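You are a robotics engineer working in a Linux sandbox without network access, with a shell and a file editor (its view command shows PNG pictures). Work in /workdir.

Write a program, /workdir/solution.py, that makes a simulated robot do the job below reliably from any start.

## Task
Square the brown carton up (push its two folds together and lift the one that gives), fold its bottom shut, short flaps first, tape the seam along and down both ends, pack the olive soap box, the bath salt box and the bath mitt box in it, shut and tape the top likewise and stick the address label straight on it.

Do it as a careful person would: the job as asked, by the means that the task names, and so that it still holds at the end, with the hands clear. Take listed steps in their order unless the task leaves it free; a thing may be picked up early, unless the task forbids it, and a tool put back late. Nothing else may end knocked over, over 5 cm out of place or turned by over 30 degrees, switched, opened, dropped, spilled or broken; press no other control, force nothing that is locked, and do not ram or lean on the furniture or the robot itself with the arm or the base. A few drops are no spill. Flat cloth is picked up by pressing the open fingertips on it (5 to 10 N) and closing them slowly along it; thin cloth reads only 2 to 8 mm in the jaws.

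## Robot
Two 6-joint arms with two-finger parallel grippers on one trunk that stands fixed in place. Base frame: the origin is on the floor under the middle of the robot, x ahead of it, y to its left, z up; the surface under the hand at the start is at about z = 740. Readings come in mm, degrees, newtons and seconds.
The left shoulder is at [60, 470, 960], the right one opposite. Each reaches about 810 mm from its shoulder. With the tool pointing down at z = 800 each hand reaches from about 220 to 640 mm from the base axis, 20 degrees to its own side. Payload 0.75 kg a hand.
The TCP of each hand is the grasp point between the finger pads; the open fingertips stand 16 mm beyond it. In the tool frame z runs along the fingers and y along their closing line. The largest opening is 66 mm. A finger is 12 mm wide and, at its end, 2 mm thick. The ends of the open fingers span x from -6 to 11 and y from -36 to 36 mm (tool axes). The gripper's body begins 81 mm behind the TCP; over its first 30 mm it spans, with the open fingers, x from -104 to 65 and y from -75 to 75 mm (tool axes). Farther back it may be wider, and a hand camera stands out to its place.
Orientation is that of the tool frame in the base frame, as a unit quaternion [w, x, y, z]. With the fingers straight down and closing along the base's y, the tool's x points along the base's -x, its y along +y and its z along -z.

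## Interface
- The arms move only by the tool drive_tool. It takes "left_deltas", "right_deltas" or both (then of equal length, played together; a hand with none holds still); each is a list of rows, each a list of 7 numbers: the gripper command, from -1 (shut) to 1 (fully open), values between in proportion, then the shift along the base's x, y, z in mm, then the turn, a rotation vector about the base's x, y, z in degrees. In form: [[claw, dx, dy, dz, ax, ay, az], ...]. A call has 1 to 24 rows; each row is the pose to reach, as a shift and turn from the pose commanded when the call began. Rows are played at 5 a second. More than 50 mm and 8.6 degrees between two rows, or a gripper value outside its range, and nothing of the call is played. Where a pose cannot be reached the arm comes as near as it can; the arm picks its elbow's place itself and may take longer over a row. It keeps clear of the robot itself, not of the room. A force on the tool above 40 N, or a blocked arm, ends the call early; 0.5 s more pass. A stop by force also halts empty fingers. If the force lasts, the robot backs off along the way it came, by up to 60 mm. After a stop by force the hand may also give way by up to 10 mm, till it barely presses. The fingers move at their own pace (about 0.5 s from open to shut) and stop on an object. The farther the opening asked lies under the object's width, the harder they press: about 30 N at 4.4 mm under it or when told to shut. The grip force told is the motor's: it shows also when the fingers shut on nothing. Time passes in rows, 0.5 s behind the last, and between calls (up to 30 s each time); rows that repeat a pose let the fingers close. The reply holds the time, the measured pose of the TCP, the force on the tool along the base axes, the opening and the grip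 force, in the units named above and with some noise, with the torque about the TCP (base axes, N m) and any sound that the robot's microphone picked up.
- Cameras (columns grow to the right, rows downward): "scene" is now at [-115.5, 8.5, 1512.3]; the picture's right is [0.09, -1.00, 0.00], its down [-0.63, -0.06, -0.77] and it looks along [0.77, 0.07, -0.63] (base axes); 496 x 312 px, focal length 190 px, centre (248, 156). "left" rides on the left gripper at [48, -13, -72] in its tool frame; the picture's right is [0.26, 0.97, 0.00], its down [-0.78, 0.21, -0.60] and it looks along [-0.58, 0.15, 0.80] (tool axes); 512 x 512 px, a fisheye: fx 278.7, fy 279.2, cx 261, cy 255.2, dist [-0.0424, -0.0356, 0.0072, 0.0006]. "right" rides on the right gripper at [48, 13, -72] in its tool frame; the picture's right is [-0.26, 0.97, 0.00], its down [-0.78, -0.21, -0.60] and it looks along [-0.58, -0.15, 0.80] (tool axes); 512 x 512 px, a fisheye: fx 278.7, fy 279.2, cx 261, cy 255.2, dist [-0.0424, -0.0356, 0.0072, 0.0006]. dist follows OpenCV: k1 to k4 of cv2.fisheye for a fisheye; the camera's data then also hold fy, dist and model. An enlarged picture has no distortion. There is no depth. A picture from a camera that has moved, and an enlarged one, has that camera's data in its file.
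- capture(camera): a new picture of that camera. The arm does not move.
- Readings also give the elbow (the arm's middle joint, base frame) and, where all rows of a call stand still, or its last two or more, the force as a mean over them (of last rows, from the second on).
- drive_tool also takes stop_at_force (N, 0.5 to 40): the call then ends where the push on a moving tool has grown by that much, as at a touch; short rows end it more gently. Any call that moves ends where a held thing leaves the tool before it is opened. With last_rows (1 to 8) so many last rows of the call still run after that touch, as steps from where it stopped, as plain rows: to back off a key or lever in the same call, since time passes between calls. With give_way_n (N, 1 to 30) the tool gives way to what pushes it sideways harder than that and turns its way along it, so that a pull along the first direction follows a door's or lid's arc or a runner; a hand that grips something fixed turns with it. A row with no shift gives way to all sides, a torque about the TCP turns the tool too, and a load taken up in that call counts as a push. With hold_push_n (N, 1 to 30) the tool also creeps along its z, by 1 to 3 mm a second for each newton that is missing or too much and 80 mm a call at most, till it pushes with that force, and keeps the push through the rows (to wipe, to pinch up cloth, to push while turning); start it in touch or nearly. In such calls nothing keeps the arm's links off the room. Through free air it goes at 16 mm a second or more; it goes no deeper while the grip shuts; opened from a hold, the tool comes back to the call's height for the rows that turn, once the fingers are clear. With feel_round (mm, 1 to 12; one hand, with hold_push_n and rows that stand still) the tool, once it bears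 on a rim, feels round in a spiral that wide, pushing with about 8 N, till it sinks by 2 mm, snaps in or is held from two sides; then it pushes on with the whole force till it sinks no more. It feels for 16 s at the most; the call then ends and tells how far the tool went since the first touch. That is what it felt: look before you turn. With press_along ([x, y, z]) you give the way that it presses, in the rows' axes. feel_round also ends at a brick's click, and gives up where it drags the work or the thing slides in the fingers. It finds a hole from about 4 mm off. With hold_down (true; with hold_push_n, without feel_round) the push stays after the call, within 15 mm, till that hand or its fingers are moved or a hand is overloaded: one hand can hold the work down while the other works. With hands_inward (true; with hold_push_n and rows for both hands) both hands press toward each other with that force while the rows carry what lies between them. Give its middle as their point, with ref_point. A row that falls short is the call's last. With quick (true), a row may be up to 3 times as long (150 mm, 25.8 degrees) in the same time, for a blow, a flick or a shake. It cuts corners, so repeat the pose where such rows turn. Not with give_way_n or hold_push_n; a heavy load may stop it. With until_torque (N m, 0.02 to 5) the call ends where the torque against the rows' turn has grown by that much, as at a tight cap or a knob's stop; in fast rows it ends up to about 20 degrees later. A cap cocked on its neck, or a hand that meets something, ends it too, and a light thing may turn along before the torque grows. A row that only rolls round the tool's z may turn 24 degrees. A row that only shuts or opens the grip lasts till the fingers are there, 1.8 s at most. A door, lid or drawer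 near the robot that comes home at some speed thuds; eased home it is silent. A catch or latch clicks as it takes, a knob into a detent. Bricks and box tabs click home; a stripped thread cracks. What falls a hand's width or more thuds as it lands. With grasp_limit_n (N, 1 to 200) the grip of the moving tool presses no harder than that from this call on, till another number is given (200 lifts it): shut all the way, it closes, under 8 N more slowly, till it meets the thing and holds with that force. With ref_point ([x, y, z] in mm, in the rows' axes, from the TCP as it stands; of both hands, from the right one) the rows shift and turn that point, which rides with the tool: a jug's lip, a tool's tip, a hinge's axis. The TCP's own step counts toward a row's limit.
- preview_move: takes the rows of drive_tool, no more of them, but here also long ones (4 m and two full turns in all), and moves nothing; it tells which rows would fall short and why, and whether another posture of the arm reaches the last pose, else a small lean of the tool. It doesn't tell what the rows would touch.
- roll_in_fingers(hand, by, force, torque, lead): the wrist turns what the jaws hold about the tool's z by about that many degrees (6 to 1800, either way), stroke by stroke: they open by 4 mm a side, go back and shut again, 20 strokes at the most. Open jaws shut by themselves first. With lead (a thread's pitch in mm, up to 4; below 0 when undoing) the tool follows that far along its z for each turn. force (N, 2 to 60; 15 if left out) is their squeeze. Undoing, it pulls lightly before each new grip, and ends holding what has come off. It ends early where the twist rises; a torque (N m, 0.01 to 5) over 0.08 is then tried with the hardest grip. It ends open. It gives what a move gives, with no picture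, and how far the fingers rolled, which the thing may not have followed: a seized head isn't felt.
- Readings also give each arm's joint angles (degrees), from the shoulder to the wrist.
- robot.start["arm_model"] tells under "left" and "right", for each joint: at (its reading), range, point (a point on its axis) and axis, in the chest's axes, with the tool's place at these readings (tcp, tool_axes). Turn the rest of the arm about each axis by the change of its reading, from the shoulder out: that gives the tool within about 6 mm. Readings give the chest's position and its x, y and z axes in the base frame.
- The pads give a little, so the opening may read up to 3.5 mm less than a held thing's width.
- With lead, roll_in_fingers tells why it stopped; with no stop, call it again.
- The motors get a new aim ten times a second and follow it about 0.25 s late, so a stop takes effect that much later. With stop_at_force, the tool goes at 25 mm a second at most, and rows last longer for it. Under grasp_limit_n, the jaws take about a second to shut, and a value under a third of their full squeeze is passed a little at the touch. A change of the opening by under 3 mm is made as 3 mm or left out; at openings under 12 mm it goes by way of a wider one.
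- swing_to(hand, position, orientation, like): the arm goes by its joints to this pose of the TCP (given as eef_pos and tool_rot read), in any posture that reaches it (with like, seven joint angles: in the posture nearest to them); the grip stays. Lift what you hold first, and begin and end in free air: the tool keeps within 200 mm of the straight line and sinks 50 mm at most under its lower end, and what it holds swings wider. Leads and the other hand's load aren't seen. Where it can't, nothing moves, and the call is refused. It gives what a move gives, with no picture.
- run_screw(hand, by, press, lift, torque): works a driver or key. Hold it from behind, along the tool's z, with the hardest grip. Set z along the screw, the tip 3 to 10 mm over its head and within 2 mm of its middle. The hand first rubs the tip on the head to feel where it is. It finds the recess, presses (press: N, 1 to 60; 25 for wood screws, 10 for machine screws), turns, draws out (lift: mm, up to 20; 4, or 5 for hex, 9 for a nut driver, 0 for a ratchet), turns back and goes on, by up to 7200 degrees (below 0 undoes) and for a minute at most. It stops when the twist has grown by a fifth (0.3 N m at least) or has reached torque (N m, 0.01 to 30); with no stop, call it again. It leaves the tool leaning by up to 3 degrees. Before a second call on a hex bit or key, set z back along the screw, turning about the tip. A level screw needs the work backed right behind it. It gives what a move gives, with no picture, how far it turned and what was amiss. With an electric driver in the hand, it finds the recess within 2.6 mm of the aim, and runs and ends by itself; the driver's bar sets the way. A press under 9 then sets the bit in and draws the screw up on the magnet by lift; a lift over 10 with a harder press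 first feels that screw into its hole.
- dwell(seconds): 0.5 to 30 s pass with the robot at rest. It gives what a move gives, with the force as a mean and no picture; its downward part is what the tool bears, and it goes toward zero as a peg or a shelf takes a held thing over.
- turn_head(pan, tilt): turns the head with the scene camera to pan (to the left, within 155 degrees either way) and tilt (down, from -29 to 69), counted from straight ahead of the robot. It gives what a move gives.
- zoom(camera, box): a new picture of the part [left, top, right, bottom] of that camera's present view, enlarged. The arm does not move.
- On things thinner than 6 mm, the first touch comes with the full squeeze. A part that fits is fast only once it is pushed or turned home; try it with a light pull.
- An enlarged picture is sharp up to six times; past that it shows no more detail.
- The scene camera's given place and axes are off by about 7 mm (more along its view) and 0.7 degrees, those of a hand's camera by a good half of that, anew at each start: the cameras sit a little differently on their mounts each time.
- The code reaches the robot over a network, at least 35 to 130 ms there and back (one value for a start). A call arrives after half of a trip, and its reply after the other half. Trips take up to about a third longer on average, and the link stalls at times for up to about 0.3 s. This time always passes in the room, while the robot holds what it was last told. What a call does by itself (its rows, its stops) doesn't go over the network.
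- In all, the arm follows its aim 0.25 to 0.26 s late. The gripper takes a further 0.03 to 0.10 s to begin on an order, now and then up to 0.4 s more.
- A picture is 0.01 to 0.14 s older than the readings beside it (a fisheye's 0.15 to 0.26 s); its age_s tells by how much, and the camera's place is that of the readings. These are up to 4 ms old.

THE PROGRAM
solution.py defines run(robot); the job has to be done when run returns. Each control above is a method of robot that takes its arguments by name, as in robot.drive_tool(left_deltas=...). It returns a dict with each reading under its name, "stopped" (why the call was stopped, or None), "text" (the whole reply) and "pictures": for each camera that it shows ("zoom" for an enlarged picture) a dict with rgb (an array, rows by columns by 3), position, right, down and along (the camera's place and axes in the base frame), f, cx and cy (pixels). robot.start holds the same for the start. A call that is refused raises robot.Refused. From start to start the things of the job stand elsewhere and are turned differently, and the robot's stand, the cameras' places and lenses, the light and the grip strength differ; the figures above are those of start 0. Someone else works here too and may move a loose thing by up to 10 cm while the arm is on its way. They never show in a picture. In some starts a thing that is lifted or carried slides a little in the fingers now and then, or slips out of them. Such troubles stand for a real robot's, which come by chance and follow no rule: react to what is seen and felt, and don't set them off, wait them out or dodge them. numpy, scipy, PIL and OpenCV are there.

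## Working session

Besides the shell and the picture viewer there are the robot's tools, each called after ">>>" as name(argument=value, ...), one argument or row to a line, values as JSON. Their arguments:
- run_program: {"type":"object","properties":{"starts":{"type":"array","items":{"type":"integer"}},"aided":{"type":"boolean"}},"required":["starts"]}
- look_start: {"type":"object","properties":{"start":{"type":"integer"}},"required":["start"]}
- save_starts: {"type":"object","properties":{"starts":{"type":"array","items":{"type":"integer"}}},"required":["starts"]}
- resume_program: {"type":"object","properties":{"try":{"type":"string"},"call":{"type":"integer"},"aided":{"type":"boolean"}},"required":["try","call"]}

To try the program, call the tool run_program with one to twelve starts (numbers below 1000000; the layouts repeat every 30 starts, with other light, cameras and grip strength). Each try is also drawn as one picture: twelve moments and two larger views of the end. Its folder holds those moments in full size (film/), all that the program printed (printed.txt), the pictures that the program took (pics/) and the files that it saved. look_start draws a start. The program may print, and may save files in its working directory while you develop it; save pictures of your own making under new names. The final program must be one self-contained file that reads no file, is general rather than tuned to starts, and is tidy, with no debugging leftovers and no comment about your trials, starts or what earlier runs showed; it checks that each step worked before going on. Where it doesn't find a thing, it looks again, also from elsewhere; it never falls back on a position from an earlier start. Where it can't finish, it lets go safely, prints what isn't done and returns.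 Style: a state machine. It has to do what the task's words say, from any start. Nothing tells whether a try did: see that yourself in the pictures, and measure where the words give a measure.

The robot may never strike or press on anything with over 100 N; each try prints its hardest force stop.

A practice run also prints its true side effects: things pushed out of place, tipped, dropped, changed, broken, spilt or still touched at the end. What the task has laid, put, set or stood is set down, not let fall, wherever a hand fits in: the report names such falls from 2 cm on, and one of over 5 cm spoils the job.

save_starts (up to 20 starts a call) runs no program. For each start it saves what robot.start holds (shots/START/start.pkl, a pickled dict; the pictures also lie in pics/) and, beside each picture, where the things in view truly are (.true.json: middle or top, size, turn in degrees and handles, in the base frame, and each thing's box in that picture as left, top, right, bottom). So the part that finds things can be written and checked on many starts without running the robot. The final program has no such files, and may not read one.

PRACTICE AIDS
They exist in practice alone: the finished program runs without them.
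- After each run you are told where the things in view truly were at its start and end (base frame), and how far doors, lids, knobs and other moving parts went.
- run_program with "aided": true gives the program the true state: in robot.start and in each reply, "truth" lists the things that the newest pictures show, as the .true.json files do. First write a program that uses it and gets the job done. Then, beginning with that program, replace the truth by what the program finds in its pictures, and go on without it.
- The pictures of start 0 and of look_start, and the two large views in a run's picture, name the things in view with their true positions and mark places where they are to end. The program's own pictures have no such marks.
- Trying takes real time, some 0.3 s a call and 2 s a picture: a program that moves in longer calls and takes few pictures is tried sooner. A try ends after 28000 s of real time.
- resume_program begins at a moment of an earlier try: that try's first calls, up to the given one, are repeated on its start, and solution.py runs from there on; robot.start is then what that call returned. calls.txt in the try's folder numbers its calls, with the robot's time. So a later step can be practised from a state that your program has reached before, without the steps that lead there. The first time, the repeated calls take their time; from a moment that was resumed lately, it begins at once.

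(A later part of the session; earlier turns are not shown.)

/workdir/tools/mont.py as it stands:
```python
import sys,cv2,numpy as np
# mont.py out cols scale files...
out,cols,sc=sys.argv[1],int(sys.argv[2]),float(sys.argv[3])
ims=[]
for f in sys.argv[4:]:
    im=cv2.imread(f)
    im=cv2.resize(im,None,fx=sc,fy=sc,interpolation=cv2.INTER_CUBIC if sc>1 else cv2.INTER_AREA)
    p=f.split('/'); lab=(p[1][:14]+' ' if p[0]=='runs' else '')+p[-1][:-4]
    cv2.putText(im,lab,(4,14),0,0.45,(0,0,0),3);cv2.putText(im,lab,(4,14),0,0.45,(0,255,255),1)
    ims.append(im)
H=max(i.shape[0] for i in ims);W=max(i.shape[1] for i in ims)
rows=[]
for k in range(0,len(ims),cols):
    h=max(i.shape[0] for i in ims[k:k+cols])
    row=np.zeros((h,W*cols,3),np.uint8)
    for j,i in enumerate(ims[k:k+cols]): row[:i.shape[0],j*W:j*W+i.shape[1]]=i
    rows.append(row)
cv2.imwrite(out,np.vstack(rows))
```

```bash
cd /workdir && cat src/b_model.py && cat dev.py && cat solution.py
```

```text
# ---------------------------------------------------------------- the things

LENGTH, WIDTH, HEIGHT, FLAP, CARD = 200.0, 140.0, 96.0, 70.0, 3.5
FRONT, RIGHT_WALL, BACK, LEFT_WALL = range(4)
BOTTOM, TOP = -1, 1
BACK_BOTTOM = (BACK, BOTTOM)
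WORK_HEADING = 150.0


@dataclass
class Carton:
    """Origin: middle of the front wall's inner face. Axes: along it, bottom to top, and inward."""
    origin: np.ndarray
    axes: np.ndarray
    shear: float = 2.0
    flaps: dict = field(default_factory=lambda: {(w, e): 0.0 for w in range(4) for e in (BOTTOM, TOP)})

    def point(self, u, v, w):
        return self.origin + self.axes @ vec(u, v, w)

    @property
    def middle(self):
        return self.point(WIDTH / 2 * cos(self.shear), 0, WIDTH / 2 * sin(self.shear))

    def wall_frame(self, wall):
        """Middle of a wall's inner face, the vector along it and its outward normal."""
        long, short = self.axes @ vec(LENGTH, 0, 0), self.axes @ vec(cos(self.shear), 0, sin(self.shear)) * WIDTH
        along, across = ((long, -short), (short, long), (-long, short), (-short, -long))[wall]
        return self.middle + across / 2, along, np.cross(self.axes[:, 1], unit(along))

    def flap_frame(self, flap):
        """Middle of a flap's hinge, the vector along it, the way to its free edge and its outward normal."""
        middle, along, normal = self.wall_frame(flap[0])
        axial, angle = flap[1] * self.axes[:, 1], self.flaps[flap]
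        return (middle + axial * (HEIGHT / 2 - flap[0] % 2 * CARD), along, axial * cos(angle) - normal * sin(angle),
                normal * cos(angle) + axial * sin(angle))

    def standing(self, spot, direction, bottom_up):
        u, v = -heading(direction), -EZ if bottom_up else EZ
        moved = replace(self, origin=np.zeros(3), axes=np.column_stack([u, v, np.cross(u, v)]))
        height = HEIGHT / 2 + (FLAP if bottom_up else 2 * CARD)
        return replace(moved, origin=vec(spot[0], spot[1], TABLE + height) - moved.middle)



GUN_WEIGHT, ROLLER_RADIUS, GUN_TILT = 5.0, 12.5, 30.0
ROLLER, GUN_MASS_CENTRE, GUN_GRASP = vec(137, -51, 0), vec(15, -5, 0), vec(-54, -18, -21)
GUN_NOSE = vec(144, -58, -29)


@dataclass
class Gun:
    """Axes: from handle to nose, from roller to blade, and upward as it lies. Once held, also the tool's pose in these."""
    origin: np.ndarray
    axes: np.ndarray
    hand_pos: np.ndarray = None
    hand_rot: np.ndarray = None

    def aim(self, roller, axes, force=(0, 0, 0), borne=1.0):
        """Aim that carries the gun with its roller at a point, where it exerts force."""
        lever = axes @ (ROLLER - self.hand_pos)
        load = wrench(borne * GUN_WEIGHT * EZ, axes @ (GUN_MASS_CENTRE - self.hand_pos)) + wrench(np.asarray(force, float), lever)
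        return Aim(roller - lever, axes @ self.hand_rot, SHUT, load)

    def hanging(self, roller, run, lean, force=(0, 0, 0)):
        """The same with the nose down and the handle leaning ahead along run."""
        nose, up = -sin(lean) * run - cos(lean) * EZ, np.cross(EZ, run)
        return self.aim(roller, np.column_stack([nose, np.cross(up, nose), up]), force)

    def tipped(self, angle, height=0.0):
        """Aim with the gun tipped up on its nose, where it lies: so its weight does not twist it in the jaws."""
        axes = turn(EZ, -0.65 * angle) @ turn(self.axes @ heading(55), angle) @ self.axes
        nose = self.origin + self.axes @ GUN_NOSE + height * EZ
        return self.aim(nose + axes @ (ROLLER - GUN_NOSE), axes, (0, 0, 0 if height else -2))
"""dev harness: builds the program from src/, logs, saves the job at each state, resumes"""
import sys,os,glob,pickle,types,builtins,traceback,re
import numpy as np
np.set_printoptions(precision=1,suppress=True,linewidth=200)
def source(): return ''.join(open(f).read() for f in sorted(glob.glob('/workdir/src/[a-z]_*.py')))
M=types.ModuleType('prog'); sys.modules['prog']=M
open('/tmp/prog.py','w').write(source()); exec(compile(source(),'/tmp/prog.py','exec'),M.__dict__)
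from prog import *
def log(*a,**k):
    with open('log.txt','a') as f: builtins.print(*a,file=f,**k)
M.print=log
def ii(v): return '('+','.join(str(int(round(x))) for x in v)+')'
class Tap:
    live=None
    def __init__(s,robot): Tap.live=robot; s.n=0; s.truth={}; s.loud=False; s.rig=None; s.note(robot.start)
    @property
    def start(s): return Tap.live.start
    @property
    def Refused(s): return Tap.live.Refused
    def note(s,r):
        for t in r.get('truth') or []: s.truth[t['name']]=dict(t,call=s.n)
    def __getattr__(s,name):
        if name.startswith('__'): raise AttributeError(name)
        def f(**k):
            r=getattr(Tap.live,name)(**k); s.n+=1; s.note(r); s.last=r if 'left_eef_pos' in r else None
            x=' | '.join(l[:200] for l in r['text'].split('\n') if l and not l.startswith(('stops so far','time_s','left_','right_','chest','head pan','left joints allow','right joints allow')))
            if name in('drive_tool','swing_to','dwell') and (s.loud or x):
                o=f'[{s.n}] {name[:5]}'
                for a in s.rig.arms:
                    if a.side+'_deltas' in k or k.get('hand')==a.side:
                        p=np.array(r[a.side+'_eef_pos']); o+=f" {a.side[0].upper()} p{ii(p)} e{np.round(p-a.aim.pos,1)} F{ii(r[a.side+'_force'])} w{r[a.side+'_width']:.1f}"
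                log(o,x)
            return r
        return f
NAMES={FRONT:'front',RIGHT_WALL:'right',BACK:'back',LEFT_WALL:'left'}
def true_carton(tap,prior):
    T={k[13:]:t for k,t in tap.truth.items() if k.startswith('brown carton') and t['call']==tap.n}
    c=replace(prior,flaps=dict(prior.flaps))
    for w in ('left wall','right wall'):
        if w in T: c.shear=T[w]['now']
    if 'back wall' in T: c.shear=180-T['back wall']['now']
    obs=[]
    for w,n in NAMES.items():
        k=n+' wall' if w else ''
        if k in T: obs.append((w,None,np.array(T[k]['centre'],float)))
        for e,m in ((BOTTOM,'bottom'),(TOP,'top')):
            t=T.get(f'{n} {m} flap')
            if t: c.flaps[w,e]=t['now']; obs.append((w,e,np.array(t['centre'],float)))
    def mk(x): return replace(c,origin=prior.origin+x[:3],axes=turn_by(x[3:])@prior.axes)
    def res(x):
        d=mk(x); o=[x*1e-3]
        for w,e,p in obs:
            if e is None: m,a,n=d.wall_frame(w); o.append(m+n*CARD/2-p)
            else: h,a,out,n=d.flap_frame((w,e)); o.append(h+out*FLAP/2+n*CARD/2-p)
        return np.concatenate(o)
    r=least_squares(res,np.zeros(6),loss='soft_l1',f_scale=1.5); d=mk(r.x); d.err=np.abs(r.fun).max(); d.seen=len(obs); return d
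def show(c): return f"mid{ii(c.middle)} u{bearing(c.axes[:,0]):.0f} uz={np.degrees(np.arcsin(c.axes[2,0])):.0f} vz={np.degrees(np.arcsin(np.clip(c.axes[2,1],-1,1))):.0f} th={c.shear:.0f} B{ii([c.flaps[w,BOTTOM] for w in range(4)])} T{ii([c.flaps[w,TOP] for w in range(4)])}"
def proj(p,X):
    d=np.asarray(X,float)-p['position']; x,y,z=d@p['right'],d@p['down'],d@p['along']
    return np.stack([p['cx']+p['f']*x/z,p['cy']+p['f']*y/z],-1)
class TrueEye:
    def __init__(s,tap): s.tap=tap; s.last=None
    def survey(s):
        s.tap.turn_head(pan=0,tilt=50); s.cam={k:v for k,v in s.tap.capture(camera='scene')['pictures']['scene'].items() if k!='rgb'}
    def zoom(s,X,half=250):
        c=proj(s.cam,X); h=half*s.cam['f']/((np.asarray(X)-s.cam['position'])@s.cam['along']); v=h*312/496
        c=np.clip(c,[h,v],[496-h,312-v])
        return s.tap.zoom(camera='scene',box=[int(c[0]-h),int(c[1]-v),int(c[0]+h),int(c[1]+v)])['pictures']['zoom']
    def flat_carton(s):
        T=s.tap.truth; yaw=T['brown carton inside']['yaw']
        c=vec(*T['brown carton']['centre']) if 'brown carton' in T else vec(*T['brown carton back wall']['centre'])-140*heading(yaw)
        s.last=Carton(vec(*c[:2],TABLE+CARD),turn(EZ,yaw)); return s.last
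    def carton(s,prior,tag='look'):
        s.zoom(prior.middle,300); c=true_carton(s.tap,prior)
        for off,half in ((40*EZ,130),(60*EZ+60*EY,70),(60*EZ-60*EY,70)):
            if c.seen<3: s.zoom(prior.middle+off,half); d=true_carton(s.tap,c); c=d if d.seen>2 else c
        if 1: log(f'  {tag}[{s.tap.n}]',show(c),f'err {c.err:.0f} n{c.seen}')
        if tag=='look':
            k=int(np.argmax(np.abs(prior.axes[2]))); up=np.sign(prior.axes[2,k])*EZ
            ax=np.cross(c.axes[:,k],up); m=c.middle
            if norm(ax)>1e-9: c.axes=turn(ax,np.degrees(np.arcsin(min(1,norm(ax)))))@c.axes
            c.origin=c.origin+m-c.middle; c.origin[2]=prior.origin[2]; s.last=c
        return c
    def note(s,tag): s.carton(s.last,tag)
    def gun(s):
        t=s.tap.truth['red tape gun']; return Gun(vec(*t['centre']),turn(EZ,t['yaw']))
    def note_gun(s,job,half=200):
        g,a=job.gun,job.right; G=a.rot@g.hand_rot.T; o=a.pos-G@g.hand_pos
        s.zoom(o+G@vec(80,-30,0),half); t=s.tap.truth['red tape gun']
        top,run,across=job.seam; d=o+G@ROLLER-top+103.5*run; log('  roller u,w,z',ii([d@run,d@across,d[2]]),f'lean {np.degrees(np.arcsin(-G[:,0]@run)):.0f}',end='')
        log(f"  gun[{s.tap.n}] true-believed in gun axes{ii(G.T@(vec(*t['centre'])-o))} yaw {t['yaw']} tilt {t.get('tilt')} w{a.width:.1f} q{ii(a.joints)}",[k for k,t in s.tap.truth.items() if 'tape' in k and 'gun' not in k and t['call']==s.tap.n])
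    def lane(s):
        T=s.tap.truth; g=T['red tape gun']; gy=(vec(*g['centre'])+turn(EZ,g['yaw'])@vec(32,8,0))[1]+53
        def edge(t):
            k=np.linspace(-.5,.5,9); P=np.array([vec(*t['centre'])+i*t['size'][0]*heading(t['yaw'])+j*t['size'][1]*heading(t['yaw']+90) for i in k for j in k])
            P=P[(P[:,0]>335)&(P[:,0]<595)]; return P[:,1].min() if len(P) else 999
        by=min(edge(t) for k,t in T.items() if k.endswith(' box'))
        return gy,edge(T['gift board']) if 'gift board' in T else by-25,by
    def flat_place(s):
        gy,bd,by=s.lane(); y=min(gy+50+240,bd-12-100); y=max(y,(gy+bd)/2+70 if bd-gy<400 else y)
        return Carton(vec(465,y,TABLE+CARD),turn(EZ,-90))
    def squaring_place(s):
        gy,bd,by=s.lane(); y=np.clip(0,gy+215,by-232) if by-gy>447 else by-232
        return vec(465,y,TABLE+CARD)
    def work_spot(s): return vec(385,max(-20,s.lane()[0]+135),TABLE)
    def packing_place(s): return vec(385,-10,TABLE),162
def go(robot,resume=None,until=None,loud=(),first=None,eye=TrueEye,fresh=0):
    """resume=(run prefix,call); stops before state until"""
    if resume:
        Tap.live=robot; saves=pickle.load(open(glob.glob(f'/workdir/runs/{resume[0]}*/state.pkl')[0],'rb'))
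        saves={k:v for k,v in saves.items() if k<=resume[1]}; job=pickle.loads(saves[resume[1]]); tap=job.rig.robot
        if first: job.state=first
        job.rig.__dict__.setdefault('rips',0)
        if fresh:
            job.rig.read(robot.start); tap.n=fresh; tap.note(robot.start); saves={}
            for a in job.rig.arms:
                g,l=a.aim.grip,a.aim.load; a.adopt_reading(g)
        for a in job.rig.arms:
            if not hasattr(a,'commanded'): q=a.solve(*a.sent,a.planned); a.commanded=a.planned if q is None else q
    else:
        saves={}; tap=Tap(robot); job=Job(tap,eye(tap) if eye else None); tap.rig=job.rig
    try:
        while True:
            saves[tap.n]=pickle.dumps(job); pickle.dump(saves,open('state.pkl','wb')); log(f'== {job.state} @{tap.n}')
            if job.state is None or job.state==until: break
            tap.loud=job.state in loud or loud=='all'; job.step()
    except Exception as e:
        log('!!',repr(e),[f'{f.name}:{f.lineno}' for f in traceback.extract_tb(e.__traceback__)][2:])
    return job
def why(arm,aims,near=None):
    lo,hi=M.JOINT_LOW,M.JOINT_HIGH; M.JOINT_LOW,M.JOINT_HIGH=lo-999,hi+999; last=arm.aim
    for a in aims:
        last=a.after(last); q=arm.solve(last.pos,last.rot,near); near=q if q is not None else near
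        log('  ',arm.side[0],ii(last.pos),None if q is None else ii(q),f'gap {trunk_gap(last):.0f}')
    M.JOINT_LOW,M.JOINT_HIGH=lo,hi
M.why=why
import sys; sys.path.insert(0,'/workdir')
from dev import *
def run(robot):
    s=go(robot,resume=('052',152),until='pack',loud=('tape_first_end','tape_last_end'))
```

```bash
cd /workdir && cat src/c_job.py
```

```text
# ---------------------------------------------------------------- the job

PARKED = {LEFT: vec(250, 650, 1100), RIGHT: vec(250, -650, 1100)}
SPRING_BACK, OVER_SQUARE = 54.0, 138.0
CREASE_TORQUE = 240.0
SEAM, TAPE_END = LENGTH + 2 * CARD, 55.0
SQUEEZE, SQUEEZE_OFFSET = 6.5, 29.0


def first_reachable(arm, routes, near=None, beside=()):
    """The first route within the arm's reach that keeps clear of the other hand at the aims beside."""
    for route in routes:
        if all(hand_gap(aim, other) > 4 for other in beside for aim in route) and arm.reaches(route, near):
            return route
    raise Trouble(f"the work is out of the {arm.side} arm's reach")


def crease_force(bend, radius):
    return CREASE_TORQUE / radius * float(np.clip(bend / SPRING_BACK, 0, 1))


def between(start, end, share, height=0.0):
    """Turn and new middle of a carton on its way from start to end."""
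    return (turn_by(share * turn_between(start.axes, end.axes)),
            start.middle + share * (end.middle - start.middle) + height * EZ)


class Job:
    """The state machine: each state is a method that does one step and names the next."""

    def __init__(self, robot, eye=None):
        self.rig = Rig(robot)
        self.left, self.right = self.rig.arms
        self.eye = eye or Eye(robot)
        self.carton = None
        self.end = BOTTOM
        self.state = "survey"

    def step(self):
        self.state = getattr(self, self.state)()

    # ------------------------------------------------------------ moves that several states use

    def park(self, *arms):
        for arm in arms:
            self.rig.swing(arm, Aim(PARKED[arm.side], tool(0, 0), load=NO_LOAD))

    def hover(self, arm, aim, height=110.0):
        """Swing in above aim, as high as the arm reaches."""
        above, = first_reachable(arm, ([replace(aim, pos=aim.pos + EZ * height * share)]
                                       for share in (1, 0.8, 0.6, 0.4, 0)))
        self.rig.swing(arm, above)

    def arrive(self, arm, aim, height=110.0):
        self.hover(arm, aim, height)
        self.rig.go(arm, aim)

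    def touch_down(self, arm, point, rot):
        """Lower the shut fingertips onto a level face at point; returns the height that they read there."""
        self.rig.go(arm, tip_at(point + 8 * EZ, rot))
        for depth in (2.5, 5, 7.5, 10, 12.5):
            self.rig.go(arm, tip_at(point - depth * EZ, rot), step=4, pause=1)
            if arm.tip[2] - (point[2] - depth) > 2.5:
                return arm.tip[2]
        raise Trouble("the fingers found no surface")

    # ------------------------------------------------------------ squaring up

    def survey(self):
        self.park(self.left, self.right)
        self.eye.survey()
        self.carton = self.eye.flat_carton()
        return "slide_flat"

    def slide_flat(self):
        """Draw the flat carton to where both hands can work on it."""
        rig, carton, goal = self.rig, self.carton, self.eye.flat_place()
        if norm(goal.middle - carton.middle) < 22 and norm(turn_between(carton.axes, goal.axes)) < 7:
            return "raise_flap"
        routes = {}
        for arm, along in ((self.left, -35), (self.right, 175)):
            spot = carton.point(along, 0, 8)
            path = [middle + spin @ (spot - carton.middle)
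                    for spin, middle in (between(carton, goal, share) for share in np.linspace(0, 1, 6))]
            toward = bearing(path[3] - arm.shoulder)
            routes[arm] = first_reachable(arm, ([tip_at(p, tool(toward, tilt), grip=SHUT) for p in path]
                                                for tilt in (12, 22, 32, 42, 52)))
        for arm, route in routes.items():
            self.arrive(arm, replace(route[0], pos=route[0].pos + 12 * EZ))
            drop = self.touch_down(arm, route[0].pos + TIP * route[0].rot[:, 2], route[0].rot) - TABLE - 11.5
            pull = 3 * unit(route[-1].pos - route[0].pos)
            routes[arm] = [replace(aim, pos=aim.pos + drop * EZ, load=wrench(min(i, 1) * pull - 7 * EZ))
                           for i, aim in enumerate(route)]
        rig.move(routes, step=8, pause=2)
        rig.relax(*rig.arms)
        rig.move({arm: Aim(arm.pos + 70 * EZ) for arm in rig.arms})
        self.park(*rig.arms)
        self.carton = self.eye.carton(goal)
        return "slide_flat"

    def raise_flap(self):
        """Hold the carton down and bend its upper bottom flap up, to bare the lower one."""
        rig, left, right, carton = self.rig, self.left, self.right, self.carton
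        u, v, _ = carton.axes.T
        hold, = first_reachable(right, ([tip_at(spot, tool(bearing(spot - right.shoulder) + 25, tilt), grip=SHUT)]
                                        for spot in (carton.point(along, 5, 20) for along in (80, 110, 140))
                                        for tilt in (35, 42, 48, 54)))
        self.arrive(right, hold)
        self.touch_down(right, hold.pos + TIP * hold.rot[:, 2] - 11.5 * EZ, hold.rot)
        rig.press(right, -20 * EZ)

        hinge = carton.point(60, -HEIGHT / 2, 0)
        beside = hinge - (FLAP + 14) * v - CARD * EZ
        rot = first_reachable(left, ([tip_at(beside, tool(bearing(v) + aside, tilt, 90))]
                                     for tilt in (44, 38, 32, 26) for aside in (0, -15)))[0].rot
        self.arrive(left, tip_at(beside + 18 * EZ, rot, grip=SHUT))
        hinge[2] = self.touch_down(left, beside + 1.4 * EZ, rot) - 1.4
        rig.go(left, tip_at(hinge - (FLAP + 12) * v + 8 * EZ, rot), step=4)
        rig.settle(left, tolerance=1.5)
        rig.go(left, tip_at(hinge - (FLAP - 6) * v + 8 * EZ, rot), tip_at(hinge - (FLAP - 6) * v + 8 * EZ, rot, 3 * v),
               tip_at(hinge - (FLAP - 6) * v + 3.6 * EZ, rot, 3 * v), step=3)
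        hinge += v * ((left.tip - hinge) @ v + FLAP - 1)

        def arc(angle, radius, inward, onward):
            out, on = sin(angle) * EZ - cos(angle) * v, sin(angle) * v + cos(angle) * EZ
            return tip_at(hinge + 5.6 * EZ + radius * out, rot, onward * on - inward * out)

        rig.go(left, *(arc(a, FLAP - 5, 4, min(4, a / 4)) for a in (6, 15, 25, 35, 45, 60, 75, 90)), step=4)
        rig.go(left, *(arc(a, FLAP - 9, 0, 0) for a in (75, 60, 45, 30)), step=7)
        rig.go(left, arc(25, FLAP + 16, 0, 0))
        rig.relax(right)
        rig.move({right: Aim(right.aim.pos + 90 * EZ), left: Aim(left.aim.pos + 60 * EZ)})
        self.carton = self.eye.carton(replace(carton, flaps={**carton.flaps, BACK_BOTTOM: -41.0}))
        return "open_carton"

    def shear(self, goal, hold=0):
        """Pin the front flap, push the right fold toward the left one and lift it, till the walls stand at goal."""
        rig, left, right, carton = self.rig, self.left, self.right, self.carton
        u, v, _ = carton.axes.T
        flat = carton.shear < 10
        spot = carton.point(62 if flat else 5, -HEIGHT / 2 - FLAP + 11, 1.4)
        before, *_ = first_reachable(left, ([tip_at(spot - 24 * v + 22 * EZ, rot, grip=SHUT), tip_at(spot, rot)]
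                                            for tilt in (46, 42, 38) for aside in (0, -12)
                                            for rot in [tool(bearing(v) + aside, tilt, 90)]))
        self.arrive(left, before)
        self.touch_down(left, spot, before.rot)
        rig.press(left, -18 * EZ)

        hinge = carton.point(LENGTH / 2, -34 if flat else -20, 0)

        def arc(angle, radius, inward=0.0, onward=0.0):
            out, on = cos(angle) * u + sin(angle) * EZ, cos(angle) * EZ - sin(angle) * u
            toward = np.interp(angle, (10, 90), (bearing(-u), bearing(hinge - right.shoulder) + 15))
            rot = tool(toward, np.interp(angle, (10, 60, 140), (12, 35, 55)), 90)
            return tip_at(hinge + radius * out, rot, onward * on - inward * out, SHUT)

        def lift(angle):
            radius, inward, onward = (np.interp(angle, (30, 70), ends) for ends in ((WIDTH, WIDTH - 12), (6, 0), (2, 3)))
            return arc(angle - np.interp(angle, (0, 60), (0, 2)), radius, inward, onward)

        if flat:
            start = arc(0, WIDTH + 14)
            self.arrive(right, replace(start, pos=start.pos + 10 * EZ))
            hinge[2] = self.touch_down(right, hinge + (WIDTH + 14) * u - CARD * EZ, start.rot) + CARD
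            rig.go(right, arc(0.4, WIDTH + 12), step=4)
            rig.settle(right)
            rig.go(right, arc(0.4, WIDTH), arc(0.4, WIDTH, 6), step=4)
            hinge += u * np.clip((right.tip - hinge) @ u - WIDTH - 2, -10, 10)
        else:
            self.arrive(right, arc(carton.shear - 8, WIDTH + 24 if carton.shear < 60 else WIDTH - 12))
            rig.go(right, lift(carton.shear - 6), step=8)
        rig.go(right, *(lift(a) for a in np.linspace(carton.shear, goal, 12)[1:]), step=7, pause=2)
        if hold:
            rig.wait(hold)
        self.eye.note("pushed")
        rest = goal - SPRING_BACK
        rig.go(right, *(arc(a, WIDTH - 10) for a in np.linspace(goal, rest - 14, 6)[1:]), arc(rest - 14, WIDTH + 25), step=14)
        rig.relax(left)
        rig.go(left, tip_at(spot + 6 * EZ, before.rot), before)
        rig.move({right: Aim(right.aim.pos + 70 * EZ), left: Aim(left.aim.pos + 60 * EZ - 10 * v)})
        self.park(right)
        self.carton = self.eye.carton(replace(carton, shear=rest))

    def open_carton(self):
        self.shear(98)
        return "make_room"

    def carry_by_flap(self, goal, lift):
        """Take the carton by its back bottom flap and set it down as goal."""
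        rig, left, carton = self.rig, self.left, self.carton
        hinge, along, out, normal = carton.flap_frame(BACK_BOTTOM)
        u = carton.axes[:, 0]
        hinge = hinge + u * ((carton.middle - hinge) @ u)

        def route(splay, aside):
            rot = tool_along(-out * cos(splay) + u * sin(splay), normal)
            point = hinge + 45 * out - aside * u

            def carried(share, height):
                spin, middle = between(carton, goal, share, height)
                return Aim(middle + spin @ (point - carton.middle), spin @ rot, SHUT)

            return [Aim(point - 55 * rot[:, 2], rot, jaws(46), NO_LOAD), Aim(point),
                    *(carried(share, lift) for share in np.linspace(0, 1, 7)), carried(1, 8), carried(1, -2)]

        before, grasp, *carried = first_reachable(left, (route(splay, aside) for aside in (0, 25, 50)
                                                         for splay in (15, 8, 25, 0, 35)))
        self.arrive(left, before, 70)
        rig.go(left, grasp, step=14)
        rig.grip(left, SHUT)
        if not 0.8 < left.width < 8:
            raise Trouble("the flap is not between the fingers")
        rig.go(left, *carried[:-2], step=18, swivel=5)
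        self.eye.note("carried")
        rig.go(left, *carried[-2:], step=6)
        rig.grip(left, jaws(30))
        rig.shift(left, -55 * left.aim.rot[:, 2], step=14)

    def make_room(self):
        goal = replace(self.carton, origin=self.eye.squaring_place(), axes=turn(EZ, -90))
        if norm(goal.origin - self.carton.origin) > 15:
            self.carry_by_flap(goal, 25)
            self.rig.shift(self.left, 40 * EZ)
            self.park(self.left)
            self.carton = self.eye.carton(goal)
        return "square"

    def square(self):
        self.shear(OVER_SQUARE, hold=28)
        return "stand_up"

    def stand_up(self):
        goal = self.carton.standing(self.eye.work_spot(), WORK_HEADING, bottom_up=True)
        self.carry_by_flap(goal, 45)
        self.park(self.left)
        self.carton = self.eye.carton(goal)
        return "fold_short_flaps"

    # ------------------------------------------------------------ shutting

    def on_flap(self, flap, angle, radius, rot, push=1.0, shift=0.0):
        """Aim with the shut fingertips on a flap's outside, when it is folded by angle."""
        bent = replace(self.carton, flaps={flap: angle})
        hinge, _, out, normal = bent.flap_frame(flap)
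        force = push * crease_force(angle - self.carton.flaps[flap], radius)
        corner = 6 * abs(rot[:, 0] @ normal) + 2 * abs(rot[:, 1] @ normal)
        return tip_at(hinge + radius * out + (CARD + corner) * normal + shift, rot, -force * normal, SHUT)

    @property
    def seam(self):
        """Middle of the shut flaps' outside, the way that the tape runs, and the way across it to the far flap."""
        u = self.carton.axes[:, 0]
        run = u * np.sign(u @ heading(WORK_HEADING))
        return self.carton.middle + (HEIGHT / 2 + CARD) * EZ, run, np.cross(run, EZ)

    def flap_toward(self, direction):
        return max(((wall, self.end) for wall in range(4)), key=lambda flap: self.carton.wall_frame(flap[0])[2] @ direction)

    def short_fold(self, flap, goal, radii, leans, sideways, roll):
        inward = -self.carton.wall_frame(flap[0])[2]
        return [self.on_flap(flap, angle, np.interp(angle, (40, 100), radii),
                             rolled(tool_leaning(inward, np.interp(angle, (30, 90), leans), sideways), roll))
                for angle in np.linspace(self.carton.flaps[flap] - 20, goal, 12)]

    def fold_short_flaps(self):
        """Both at once, so that the pushes cancel; then the open left hand takes both over."""
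        rig, left, right = self.rig, self.left, self.right
        top, run, across = self.seam

        def holding(lean):
            rot = rolled(tool_leaning(-run, lean, -4), 180)
            low = top + 36 * across - 4 * run - 19 * EZ
            return [tip_at(low + 22 * run + 70 * EZ, rot, grip=OPEN), tip_at(low + 22 * run + 4 * EZ, rot), tip_at(low, rot)]

        hold = first_reachable(left, (holding(lean) for lean in (10, 13, 16, 19, 22, 26)))
        rights = first_reachable(right, (self.short_fold(self.flap_toward(-run), 116, (46, 33), (42, lean), sideways, 90)
                                         for lean in (45, 50) for sideways in (0, -8, -16, -24, -32)), beside=hold)
        lefts = first_reachable(left, (self.short_fold(self.flap_toward(run), 116, (46, 46), (32, 22), sideways, 180)
                                       for sideways in (0, -8, -16)))
        self.hover(left, lefts[0], 70)
        self.hover(right, rights[0], 70)
        rig.move({left: lefts[0], right: rights[0]})
        rig.move({left: lefts[1:], right: rights[1:]}, step=7)
        rig.move({left: Aim(load=NO_LOAD), right: Aim(load=wrench(-8 * EZ))})
        self.eye.note("folded")
        rig.go(left, Aim(left.aim.pos + 55 * EZ + 10 * run), hold[0], step=14)
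        rig.settle(left, tolerance=2)
        rig.go(left, *hold[1:], step=8)
        self.eye.note("over")
        rig.relax(right)
        rig.shift(right, 20 * EZ - 70 * right.aim.rot[:, 2], step=14)
        self.eye.note("held")
        return "fold_near_flap"

    def fold_near_flap(self):
        """The right fingertips press on the flap's edge, which keeps the carton on its feet, and lead it round."""
        rig, left, right = self.rig, self.left, self.right
        _, run, across = self.seam
        flap = self.flap_toward(-across)
        rest = self.carton.flaps[flap]

        def pose(angle, sideways, clear=0.0):
            hinge, _, out, normal = replace(self.carton, flaps={flap: angle}).flap_frame(flap)
            rot = rolled(tool_leaning(across, np.interp(angle, (0, 45, 80), (15, 25, 42)), sideways), -90)
            radius, squeeze = np.interp(angle, (45, 80), (FLAP + 1, 46)), np.interp(angle, (45, 70), (5, 0))
            point = hinge + (radius + clear) * out + np.interp(angle, (0, 45, 60), (1.7, 4, 7)) * normal - 55 * run
            force = -squeeze * out - crease_force(angle - rest, radius) * normal
            return tip_at(point, rot, force * (clear == 0), SHUT)

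        fold = first_reachable(right, ([pose(rest, sideways, 16), pose(rest, sideways, 0.1),
                                        *(pose(angle, sideways) for angle in np.linspace(rest, 89, 10))]
                                       for sideways in (20, 28, 12, 36)), beside=[left.aim])
        self.arrive(right, fold[0], 60)
        rig.settle(right)
        rig.go(right, *fold[1:], step=5, pause=1)
        rig.press(right, -15 * EZ)
        rig.shift(left, 30 * EZ - 80 * left.aim.rot[:, 2], step=14)
        self.carton = self.eye.carton(replace(self.carton, flaps={**self.carton.flaps, flap: 90.0}))
        return "fold_far_flap"

    def fold_far_flap(self):
        """The right hand holds the carton by the shut flap while the left one pushes the last flap over."""
        rig, left, right = self.rig, self.left, self.right
        _, run, across = self.seam
        flap = self.flap_toward(across)
        rest = self.carton.flaps[flap]

        def pose(angle, sideways, shift):
            rot = rolled(tool_leaning(-across, np.interp(angle, (-50, 30), (78, 45)), sideways), -90)
            return self.on_flap(flap, angle, np.interp(angle, (0, 60), (56, 42)), rot, shift=shift * run)

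        fold = first_reachable(left, ([pose(angle, sideways, shift) for angle in (rest - 18, *np.linspace(rest, 89, 12))]
                                      for shift in (-15, 10, 35) for sideways in (15, 25, 35)), beside=[right.aim])
        self.arrive(left, replace(fold[0], pos=fold[0].pos - 45 * fold[0].rot[:, 2]), 90)
        rig.go(left, fold[0])
        braced = [Aim(load=right.aim.load - wrench(0.5 * (aim.load[:3] @ across) * across)) for aim in fold]
        rig.move({left: fold[1:], right: braced[1:]}, step=6, pause=2)
        rig.press(left, -10 * EZ)
        self.eye.note("shut")
        rig.relax(left, right)
        rig.move({arm: Aim(arm.aim.pos + 25 * EZ - 70 * arm.aim.rot[:, 2]) for arm in rig.arms}, step=14)
        self.carton = self.eye.carton(replace(self.carton, flaps={**self.carton.flaps, flap: 50.0}))
        self.park(left, right)
        return "take_gun"

    # ------------------------------------------------------------ taping

    def take_gun(self):
        rig, right = self.rig, self.right
        self.gun = gun = self.eye.gun()
        grasp = tip_at(gun.origin + gun.axes @ GUN_GRASP, gun.axes @ tool(0, GUN_TILT, 180), grip=jaws(50))
        self.arrive(right, replace(grasp, pos=grasp.pos - 55 * grasp.rot[:, 2]), 70)
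        rig.settle(right, tolerance=1.5)
        rig.go(right, grasp, step=10)
        rig.grip(right, SHUT)
        if not 16 < right.width < 26:
            raise Trouble("the tape gun's handle is not between the fingers")
        gun.hand_pos, gun.hand_rot = gun.axes.T @ (right.pos - gun.origin), gun.axes.T @ right.rot
        rig.go(right, *(gun.tipped(angle) for angle in np.linspace(5, 65, 7)), step=14, swivel=5)
        rig.go(right, gun.tipped(65, 110), step=20)
        rig.go(right, self.gun_ready())
        self.eye.note_gun(self)
        return "hold_flaps"

    def hold_flaps(self):
        """The left hand presses both long flaps flat, with a finger on each."""
        rig, left = self.rig, self.left
        top, run, across = self.seam
        spot = top + 45 * run + 2 * across
        above, flat = first_reachable(left, ([tip_at(spot + 75 * EZ, rot, grip=OPEN), tip_at(spot + 2 * EZ, rot, -12 * EZ)]
                                             for lean in (30, 24, 36) for roll in (0, 180)
                                             for rot in [rolled(tool_leaning(-run, lean, closing=across), roll)]))
        self.arrive(left, above, 50)
        rig.settle(left, tolerance=2)
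        rig.go(left, flat, step=9, pause=2)
        self.carton = self.eye.carton(self.carton)
        return "tape_first_end"

    def roller_at(self, along, height, lean, onward=0.0, down=0.0):
        """Aim with the roller's axle along the seam from its first end and above it, pushing onward and down."""
        top, run, _ = self.seam
        return self.gun.hanging(top + (along - SEAM / 2) * run + height * EZ, run, lean, onward * run - down * EZ)

    def gun_ready(self):
        return self.roller_at(-60, 25, 5)

    def tape_first_end(self):
        """Press the tape on the end wall, roll it up the wall and lead it over the edge."""
        rig, right, at = self.rig, self.right, self.roller_at
        wall = -ROLLER_RADIUS
        rig.go(right, at(wall - 30, -TAPE_END, 3), step=12)
        rig.settle(right, tolerance=2)
        rig.go(right, at(wall, -TAPE_END, 3), at(wall, -TAPE_END, 3, 6), step=5, pause=2)
        for height in (-45, -35, -25, -15, -5):
            rig.go(right, at(wall, height, 3, 6), step=3)
        rig.go(right, at(wall, 4, 3, 2), at(wall + 4, ROLLER_RADIUS + 4, 0), at(10, ROLLER_RADIUS + 4, -5, 1),
               at(14, ROLLER_RADIUS, -5, 1, 6), at(85, ROLLER_RADIUS, -15, 1, 6), step=4.5)
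        self.eye.note_gun(self)
        return "tape_seam"

    def tape_seam(self):
        """The left hand makes way and holds the carton from the side, while the roller runs on to the far edge."""
        rig, left, right, at = self.rig, self.left, self.right, self.roller_at
        top, run, across = self.seam
        rig.relax(left)
        rig.shift(left, 20 * EZ - 50 * left.aim.rot[:, 2], step=10)
        spot = top + 52 * across - 5 * run
        above, flat = first_reachable(left, ([tip_at(spot + 25 * EZ, rot, grip=OPEN), tip_at(spot + 3 * EZ, rot, -14 * EZ)]
                                             for lean in (60, 55, 50) for sideways in (0, 10, 20)
                                             for rot in [rolled(tool_leaning(-across, lean, sideways), 90)]))
        rig.go(left, Aim(left.aim.pos + 60 * across + 20 * run), replace(above, pos=above.pos + 40 * across), above)
        rig.go(left, flat, step=6, pause=1)
        rig.go(right, at(SEAM - 7, ROLLER_RADIUS, -10, 1, 6), step=4, pause=1)
        self.eye.note_gun(self)
        return "tape_last_end"

    def tape_last_end(self):
        """Lead the tape over the edge and roll it down the end wall."""
        rig, right, at = self.rig, self.right, self.roller_at
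        wall = SEAM + ROLLER_RADIUS
        lean = 67
        rig.go(right, at(wall + 5, ROLLER_RADIUS, -5), at(wall + 20, 8, 30), at(wall + 26, -5, lean), at(wall + 26, -28, lean),
               step=10, swivel=4)
        rig.go(right, at(wall + 6, -28, lean), at(wall + 6, -28, lean, -7), step=4, pause=2)
        for height in (-38, -48, -58, -68):
            rig.go(right, at(wall + 6, height, lean, -7), step=3)
        self.eye.note_gun(self)
        return "cut_tape"

    def cut_tape(self):
        rig, right, at = self.rig, self.right, self.roller_at
        wall = SEAM + ROLLER_RADIUS
        rig.go(right, at(wall + 30, -TAPE_END - 10, 62), at(wall + 45, -TAPE_END, 30), at(wall + 50, 60, 0), step=10)
        rig.go(right, at(SEAM - 60, 60, -20), self.gun_ready(), step=20)
        return "return_gun"

    def return_gun(self):
        rig, left, right, gun = self.rig, self.left, self.right, self.gun
        rig.relax(left)
        rig.shift(left, 40 * EZ - 50 * left.aim.rot[:, 2], step=14)
        rig.go(right, gun.tipped(65, 150), step=20)
        rig.go(right, gun.tipped(65, 10), gun.tipped(65), step=10)
        rig.go(right, *(gun.tipped(angle) for angle in np.linspace(60, 0, 7)), step=12, swivel=5)
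        rig.relax(right)
        rig.grip(right, jaws(50))
        rig.shift(right, -60 * right.aim.rot[:, 2], step=14)
        rig.shift(right, 60 * EZ)
        self.park(left, right)
        self.carton = self.eye.carton(replace(self.carton, flaps={**self.carton.flaps, **{(w, self.end): 90.0 for w in range(4)}}))
        return "turn_over" if self.end == BOTTOM else "take_label"

    # ------------------------------------------------------------ packing

    def turn_over(self):
        """Both hands squeeze the long walls near the open end, lift the carton and roll it over between them."""
        rig, carton = self.rig, self.carton
        _, run, across = self.seam
        start = carton.middle - SQUEEZE_OFFSET * EZ
        spot, direction = self.eye.packing_place()
        end = vec(spot[0], spot[1], TABLE + CARD + HEIGHT / 2 + SQUEEZE_OFFSET + 5)
        swing = wrap(direction - bearing(run), 180)

        def route(inward, roll):
            def pose(share, height, clear=0.0, force=SQUEEZE, dip=8):
                toward = turn(EZ, share * swing) @ inward
                rot = rolled(tool_along(cos(dip) * toward - sin(dip) * EZ, np.cross(EZ, toward)), (share - 0.5) * roll * (inward @ across))
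                centre = np.append((start + share * (end - start))[:2], height)
                return tip_at(centre - toward * (WIDTH / 2 + CARD + clear), rot, force * toward, SHUT)

            high = TABLE + 170
            return [pose(0, start[2] + 90, 35, 0, 25), pose(0, start[2], 20, 0), pose(0, start[2], 0, 0), pose(0, start[2]),
                    pose(0, high), *(pose(share, high) for share in np.linspace(0, 1, 16)[1:]), pose(1, end[2] + 14),
                    pose(1, end[2]), pose(1, end[2], 0, 0), pose(1, end[2] + 5, 22, 0), pose(1, end[2] + 110, 35, 0, 25)]

        for roll in (180, -180):
            routes = {self.left: route(-across, roll), self.right: route(across, roll)}
            signs = {arm: [sign for sign in (1, -1) if arm.reaches(aims, flex_sign=sign)] for arm, aims in routes.items()}
            if all(signs.values()):
                break
        else:
            [why(arm, aims[:5]+aims[-6:], arm.solve(aims[0].pos, aims[0].rot, flex_sign=-1)) for arm, aims in routes.items()]
            raise Trouble("the carton cannot be turned over where it stands")
        for arm, aims in routes.items():
            rig.swing(arm, aims[0], signs[arm][0])

        def part(first, last, **options):
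            rig.move({arm: aims[first:last] for arm, aims in routes.items()}, **options)

        part(1, 2, step=16)
        rig.settle(*rig.arms, tolerance=2)
        part(2, 4, step=5, pause=1)
        part(4, 5, step=10)
        self.eye.note("lifted")
        part(5, 12, step=14)
        self.eye.note("half")
        part(12, -4, step=14)
        self.eye.note("over")
        part(-4, -2, step=4, pause=1)
        part(-2, None, step=14)
        self.park(*rig.arms)
        self.end = TOP
        spin = turn(EZ, swing) @ turn(across, 180)
        middle = vec(spot[0], spot[1], TABLE + CARD + HEIGHT / 2)
        self.carton = self.eye.carton(replace(carton, origin=middle + spin @ (carton.origin - carton.middle), axes=spin @ carton.axes))
        return "pack"
```

```bash
cd /workdir; cat tools/last.sh; cat tools/dry2.py
```

```text
#!/bin/bash
# last.sh cols scale [pattern] : print log + montage of newest run
R=$(ls -dt runs/*/ | head -1); R=${R%/}; rm -f v/a.png
echo $R; cut -c1-${W:-220} $R/log.txt | tail -${N:-60}
F=$(ls $R/pics/*.png 2>/dev/null| grep -v '/000_' | grep -E "${3:-zoom|left|right}")
[ -n "$F" ] && python3 tools/mont.py v/a.png ${1:-3} ${2:-1} $F
"""kinematic dry run of the src/ program over starts: dry2.py start.. (U=state to stop at, V=1 to print the log)"""
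import sys,os,pickle,glob,json; sys.path.insert(0,'/workdir')
os.makedirs('/tmp/dry',exist_ok=True); os.chdir('/tmp/dry')
from dev import *
import dev
class Fake:
    class Refused(Exception): pass
    def __init__(s,st): s.start=st; s.rig=None
    def __getattr__(s,n):
        def f(**k):
            for key in ('left_deltas','right_deltas'):
                p=np.zeros(7)
                for r in k.get(key,[]):
                    if norm(np.array(r[1:4])-p[1:4])>50 or norm(turn_between(turn_by(p[4:]),turn_by(r[4:])))>8.6: log('!! ROW TOO LONG',key,np.round(np.array(r)-p,1))
                    p=np.array(r)
            r=dict(s.start,text='rip',stopped=None,truth=[]); r['pictures']=dict(s.start['pictures'],zoom=s.start['pictures']['scene']); return r
        return f
orig=Arm.read
def read(a,reply):
    if a.aim is None: return orig(a,reply)
    a.pos,a.rot,a.joints=a.aim.pos,a.aim.rot,a.planned; a.width=(a.aim.grip+1)*33 if a.aim.grip>-1 else (20 if a.side=='right' and a.pos[1]<-150 and a.pos[2]<800 else 3.0)
    a.worst=min(getattr(a,'worst',99),np.minimum(a.planned-JOINT_LOW,JOINT_HIGH-a.planned).min())
Arm.read=read
def td(j,arm,point,rot): j.rig.go(arm,tip_at(point,rot)); return point[2]
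Job.touch_down=td
class DryEye(TrueEye):
    def carton(s,prior,tag=''): return prior
    def note(s,tag): pass
    def note_gun(s,job,half=0): log('  gun q',ii(job.right.planned),'gap',round(trunk_gap(job.right.aim)))
adv=Arm.advance; low={}
def advance(a,aim,q=None):
    r=adv(a,aim,q); k=a.side[0]; low[k]=min(low.get(k,999),a.planned[2]); low['gap']=min(low.get('gap',999),trunk_gap(aim)); return r
Arm.advance=advance
stp=Job.step
def step(j):
    low.clear(); name=j.state; stp(j); bad=[f'{k}{v:.0f}' for k,v in low.items() if v<(8 if k=='gap' else 65 if k=='r' and ('gun' in name or 'tape' in name) else 52)]
    if bad: log('!!',name,*bad)
Job.step=step
for st_no in map(int,sys.argv[1:]):
    open('log.txt','w').close()
    st=pickle.load(open(f'/workdir/shots/{st_no}/start.pkl','rb')); st['truth']=json.load(open(f'/workdir/shots/{st_no}/all.json'))
    job=go(Fake(st),eye=DryEye,until=os.environ.get('U'))
    L=open('log.txt').read().strip().split('\n')
    if os.environ.get('V'): print('\n'.join(L))
    else: print(st_no,[l for l in L if l.startswith('==')][-1],*[l[:200] for l in L if l.startswith('!!')][:9])
```

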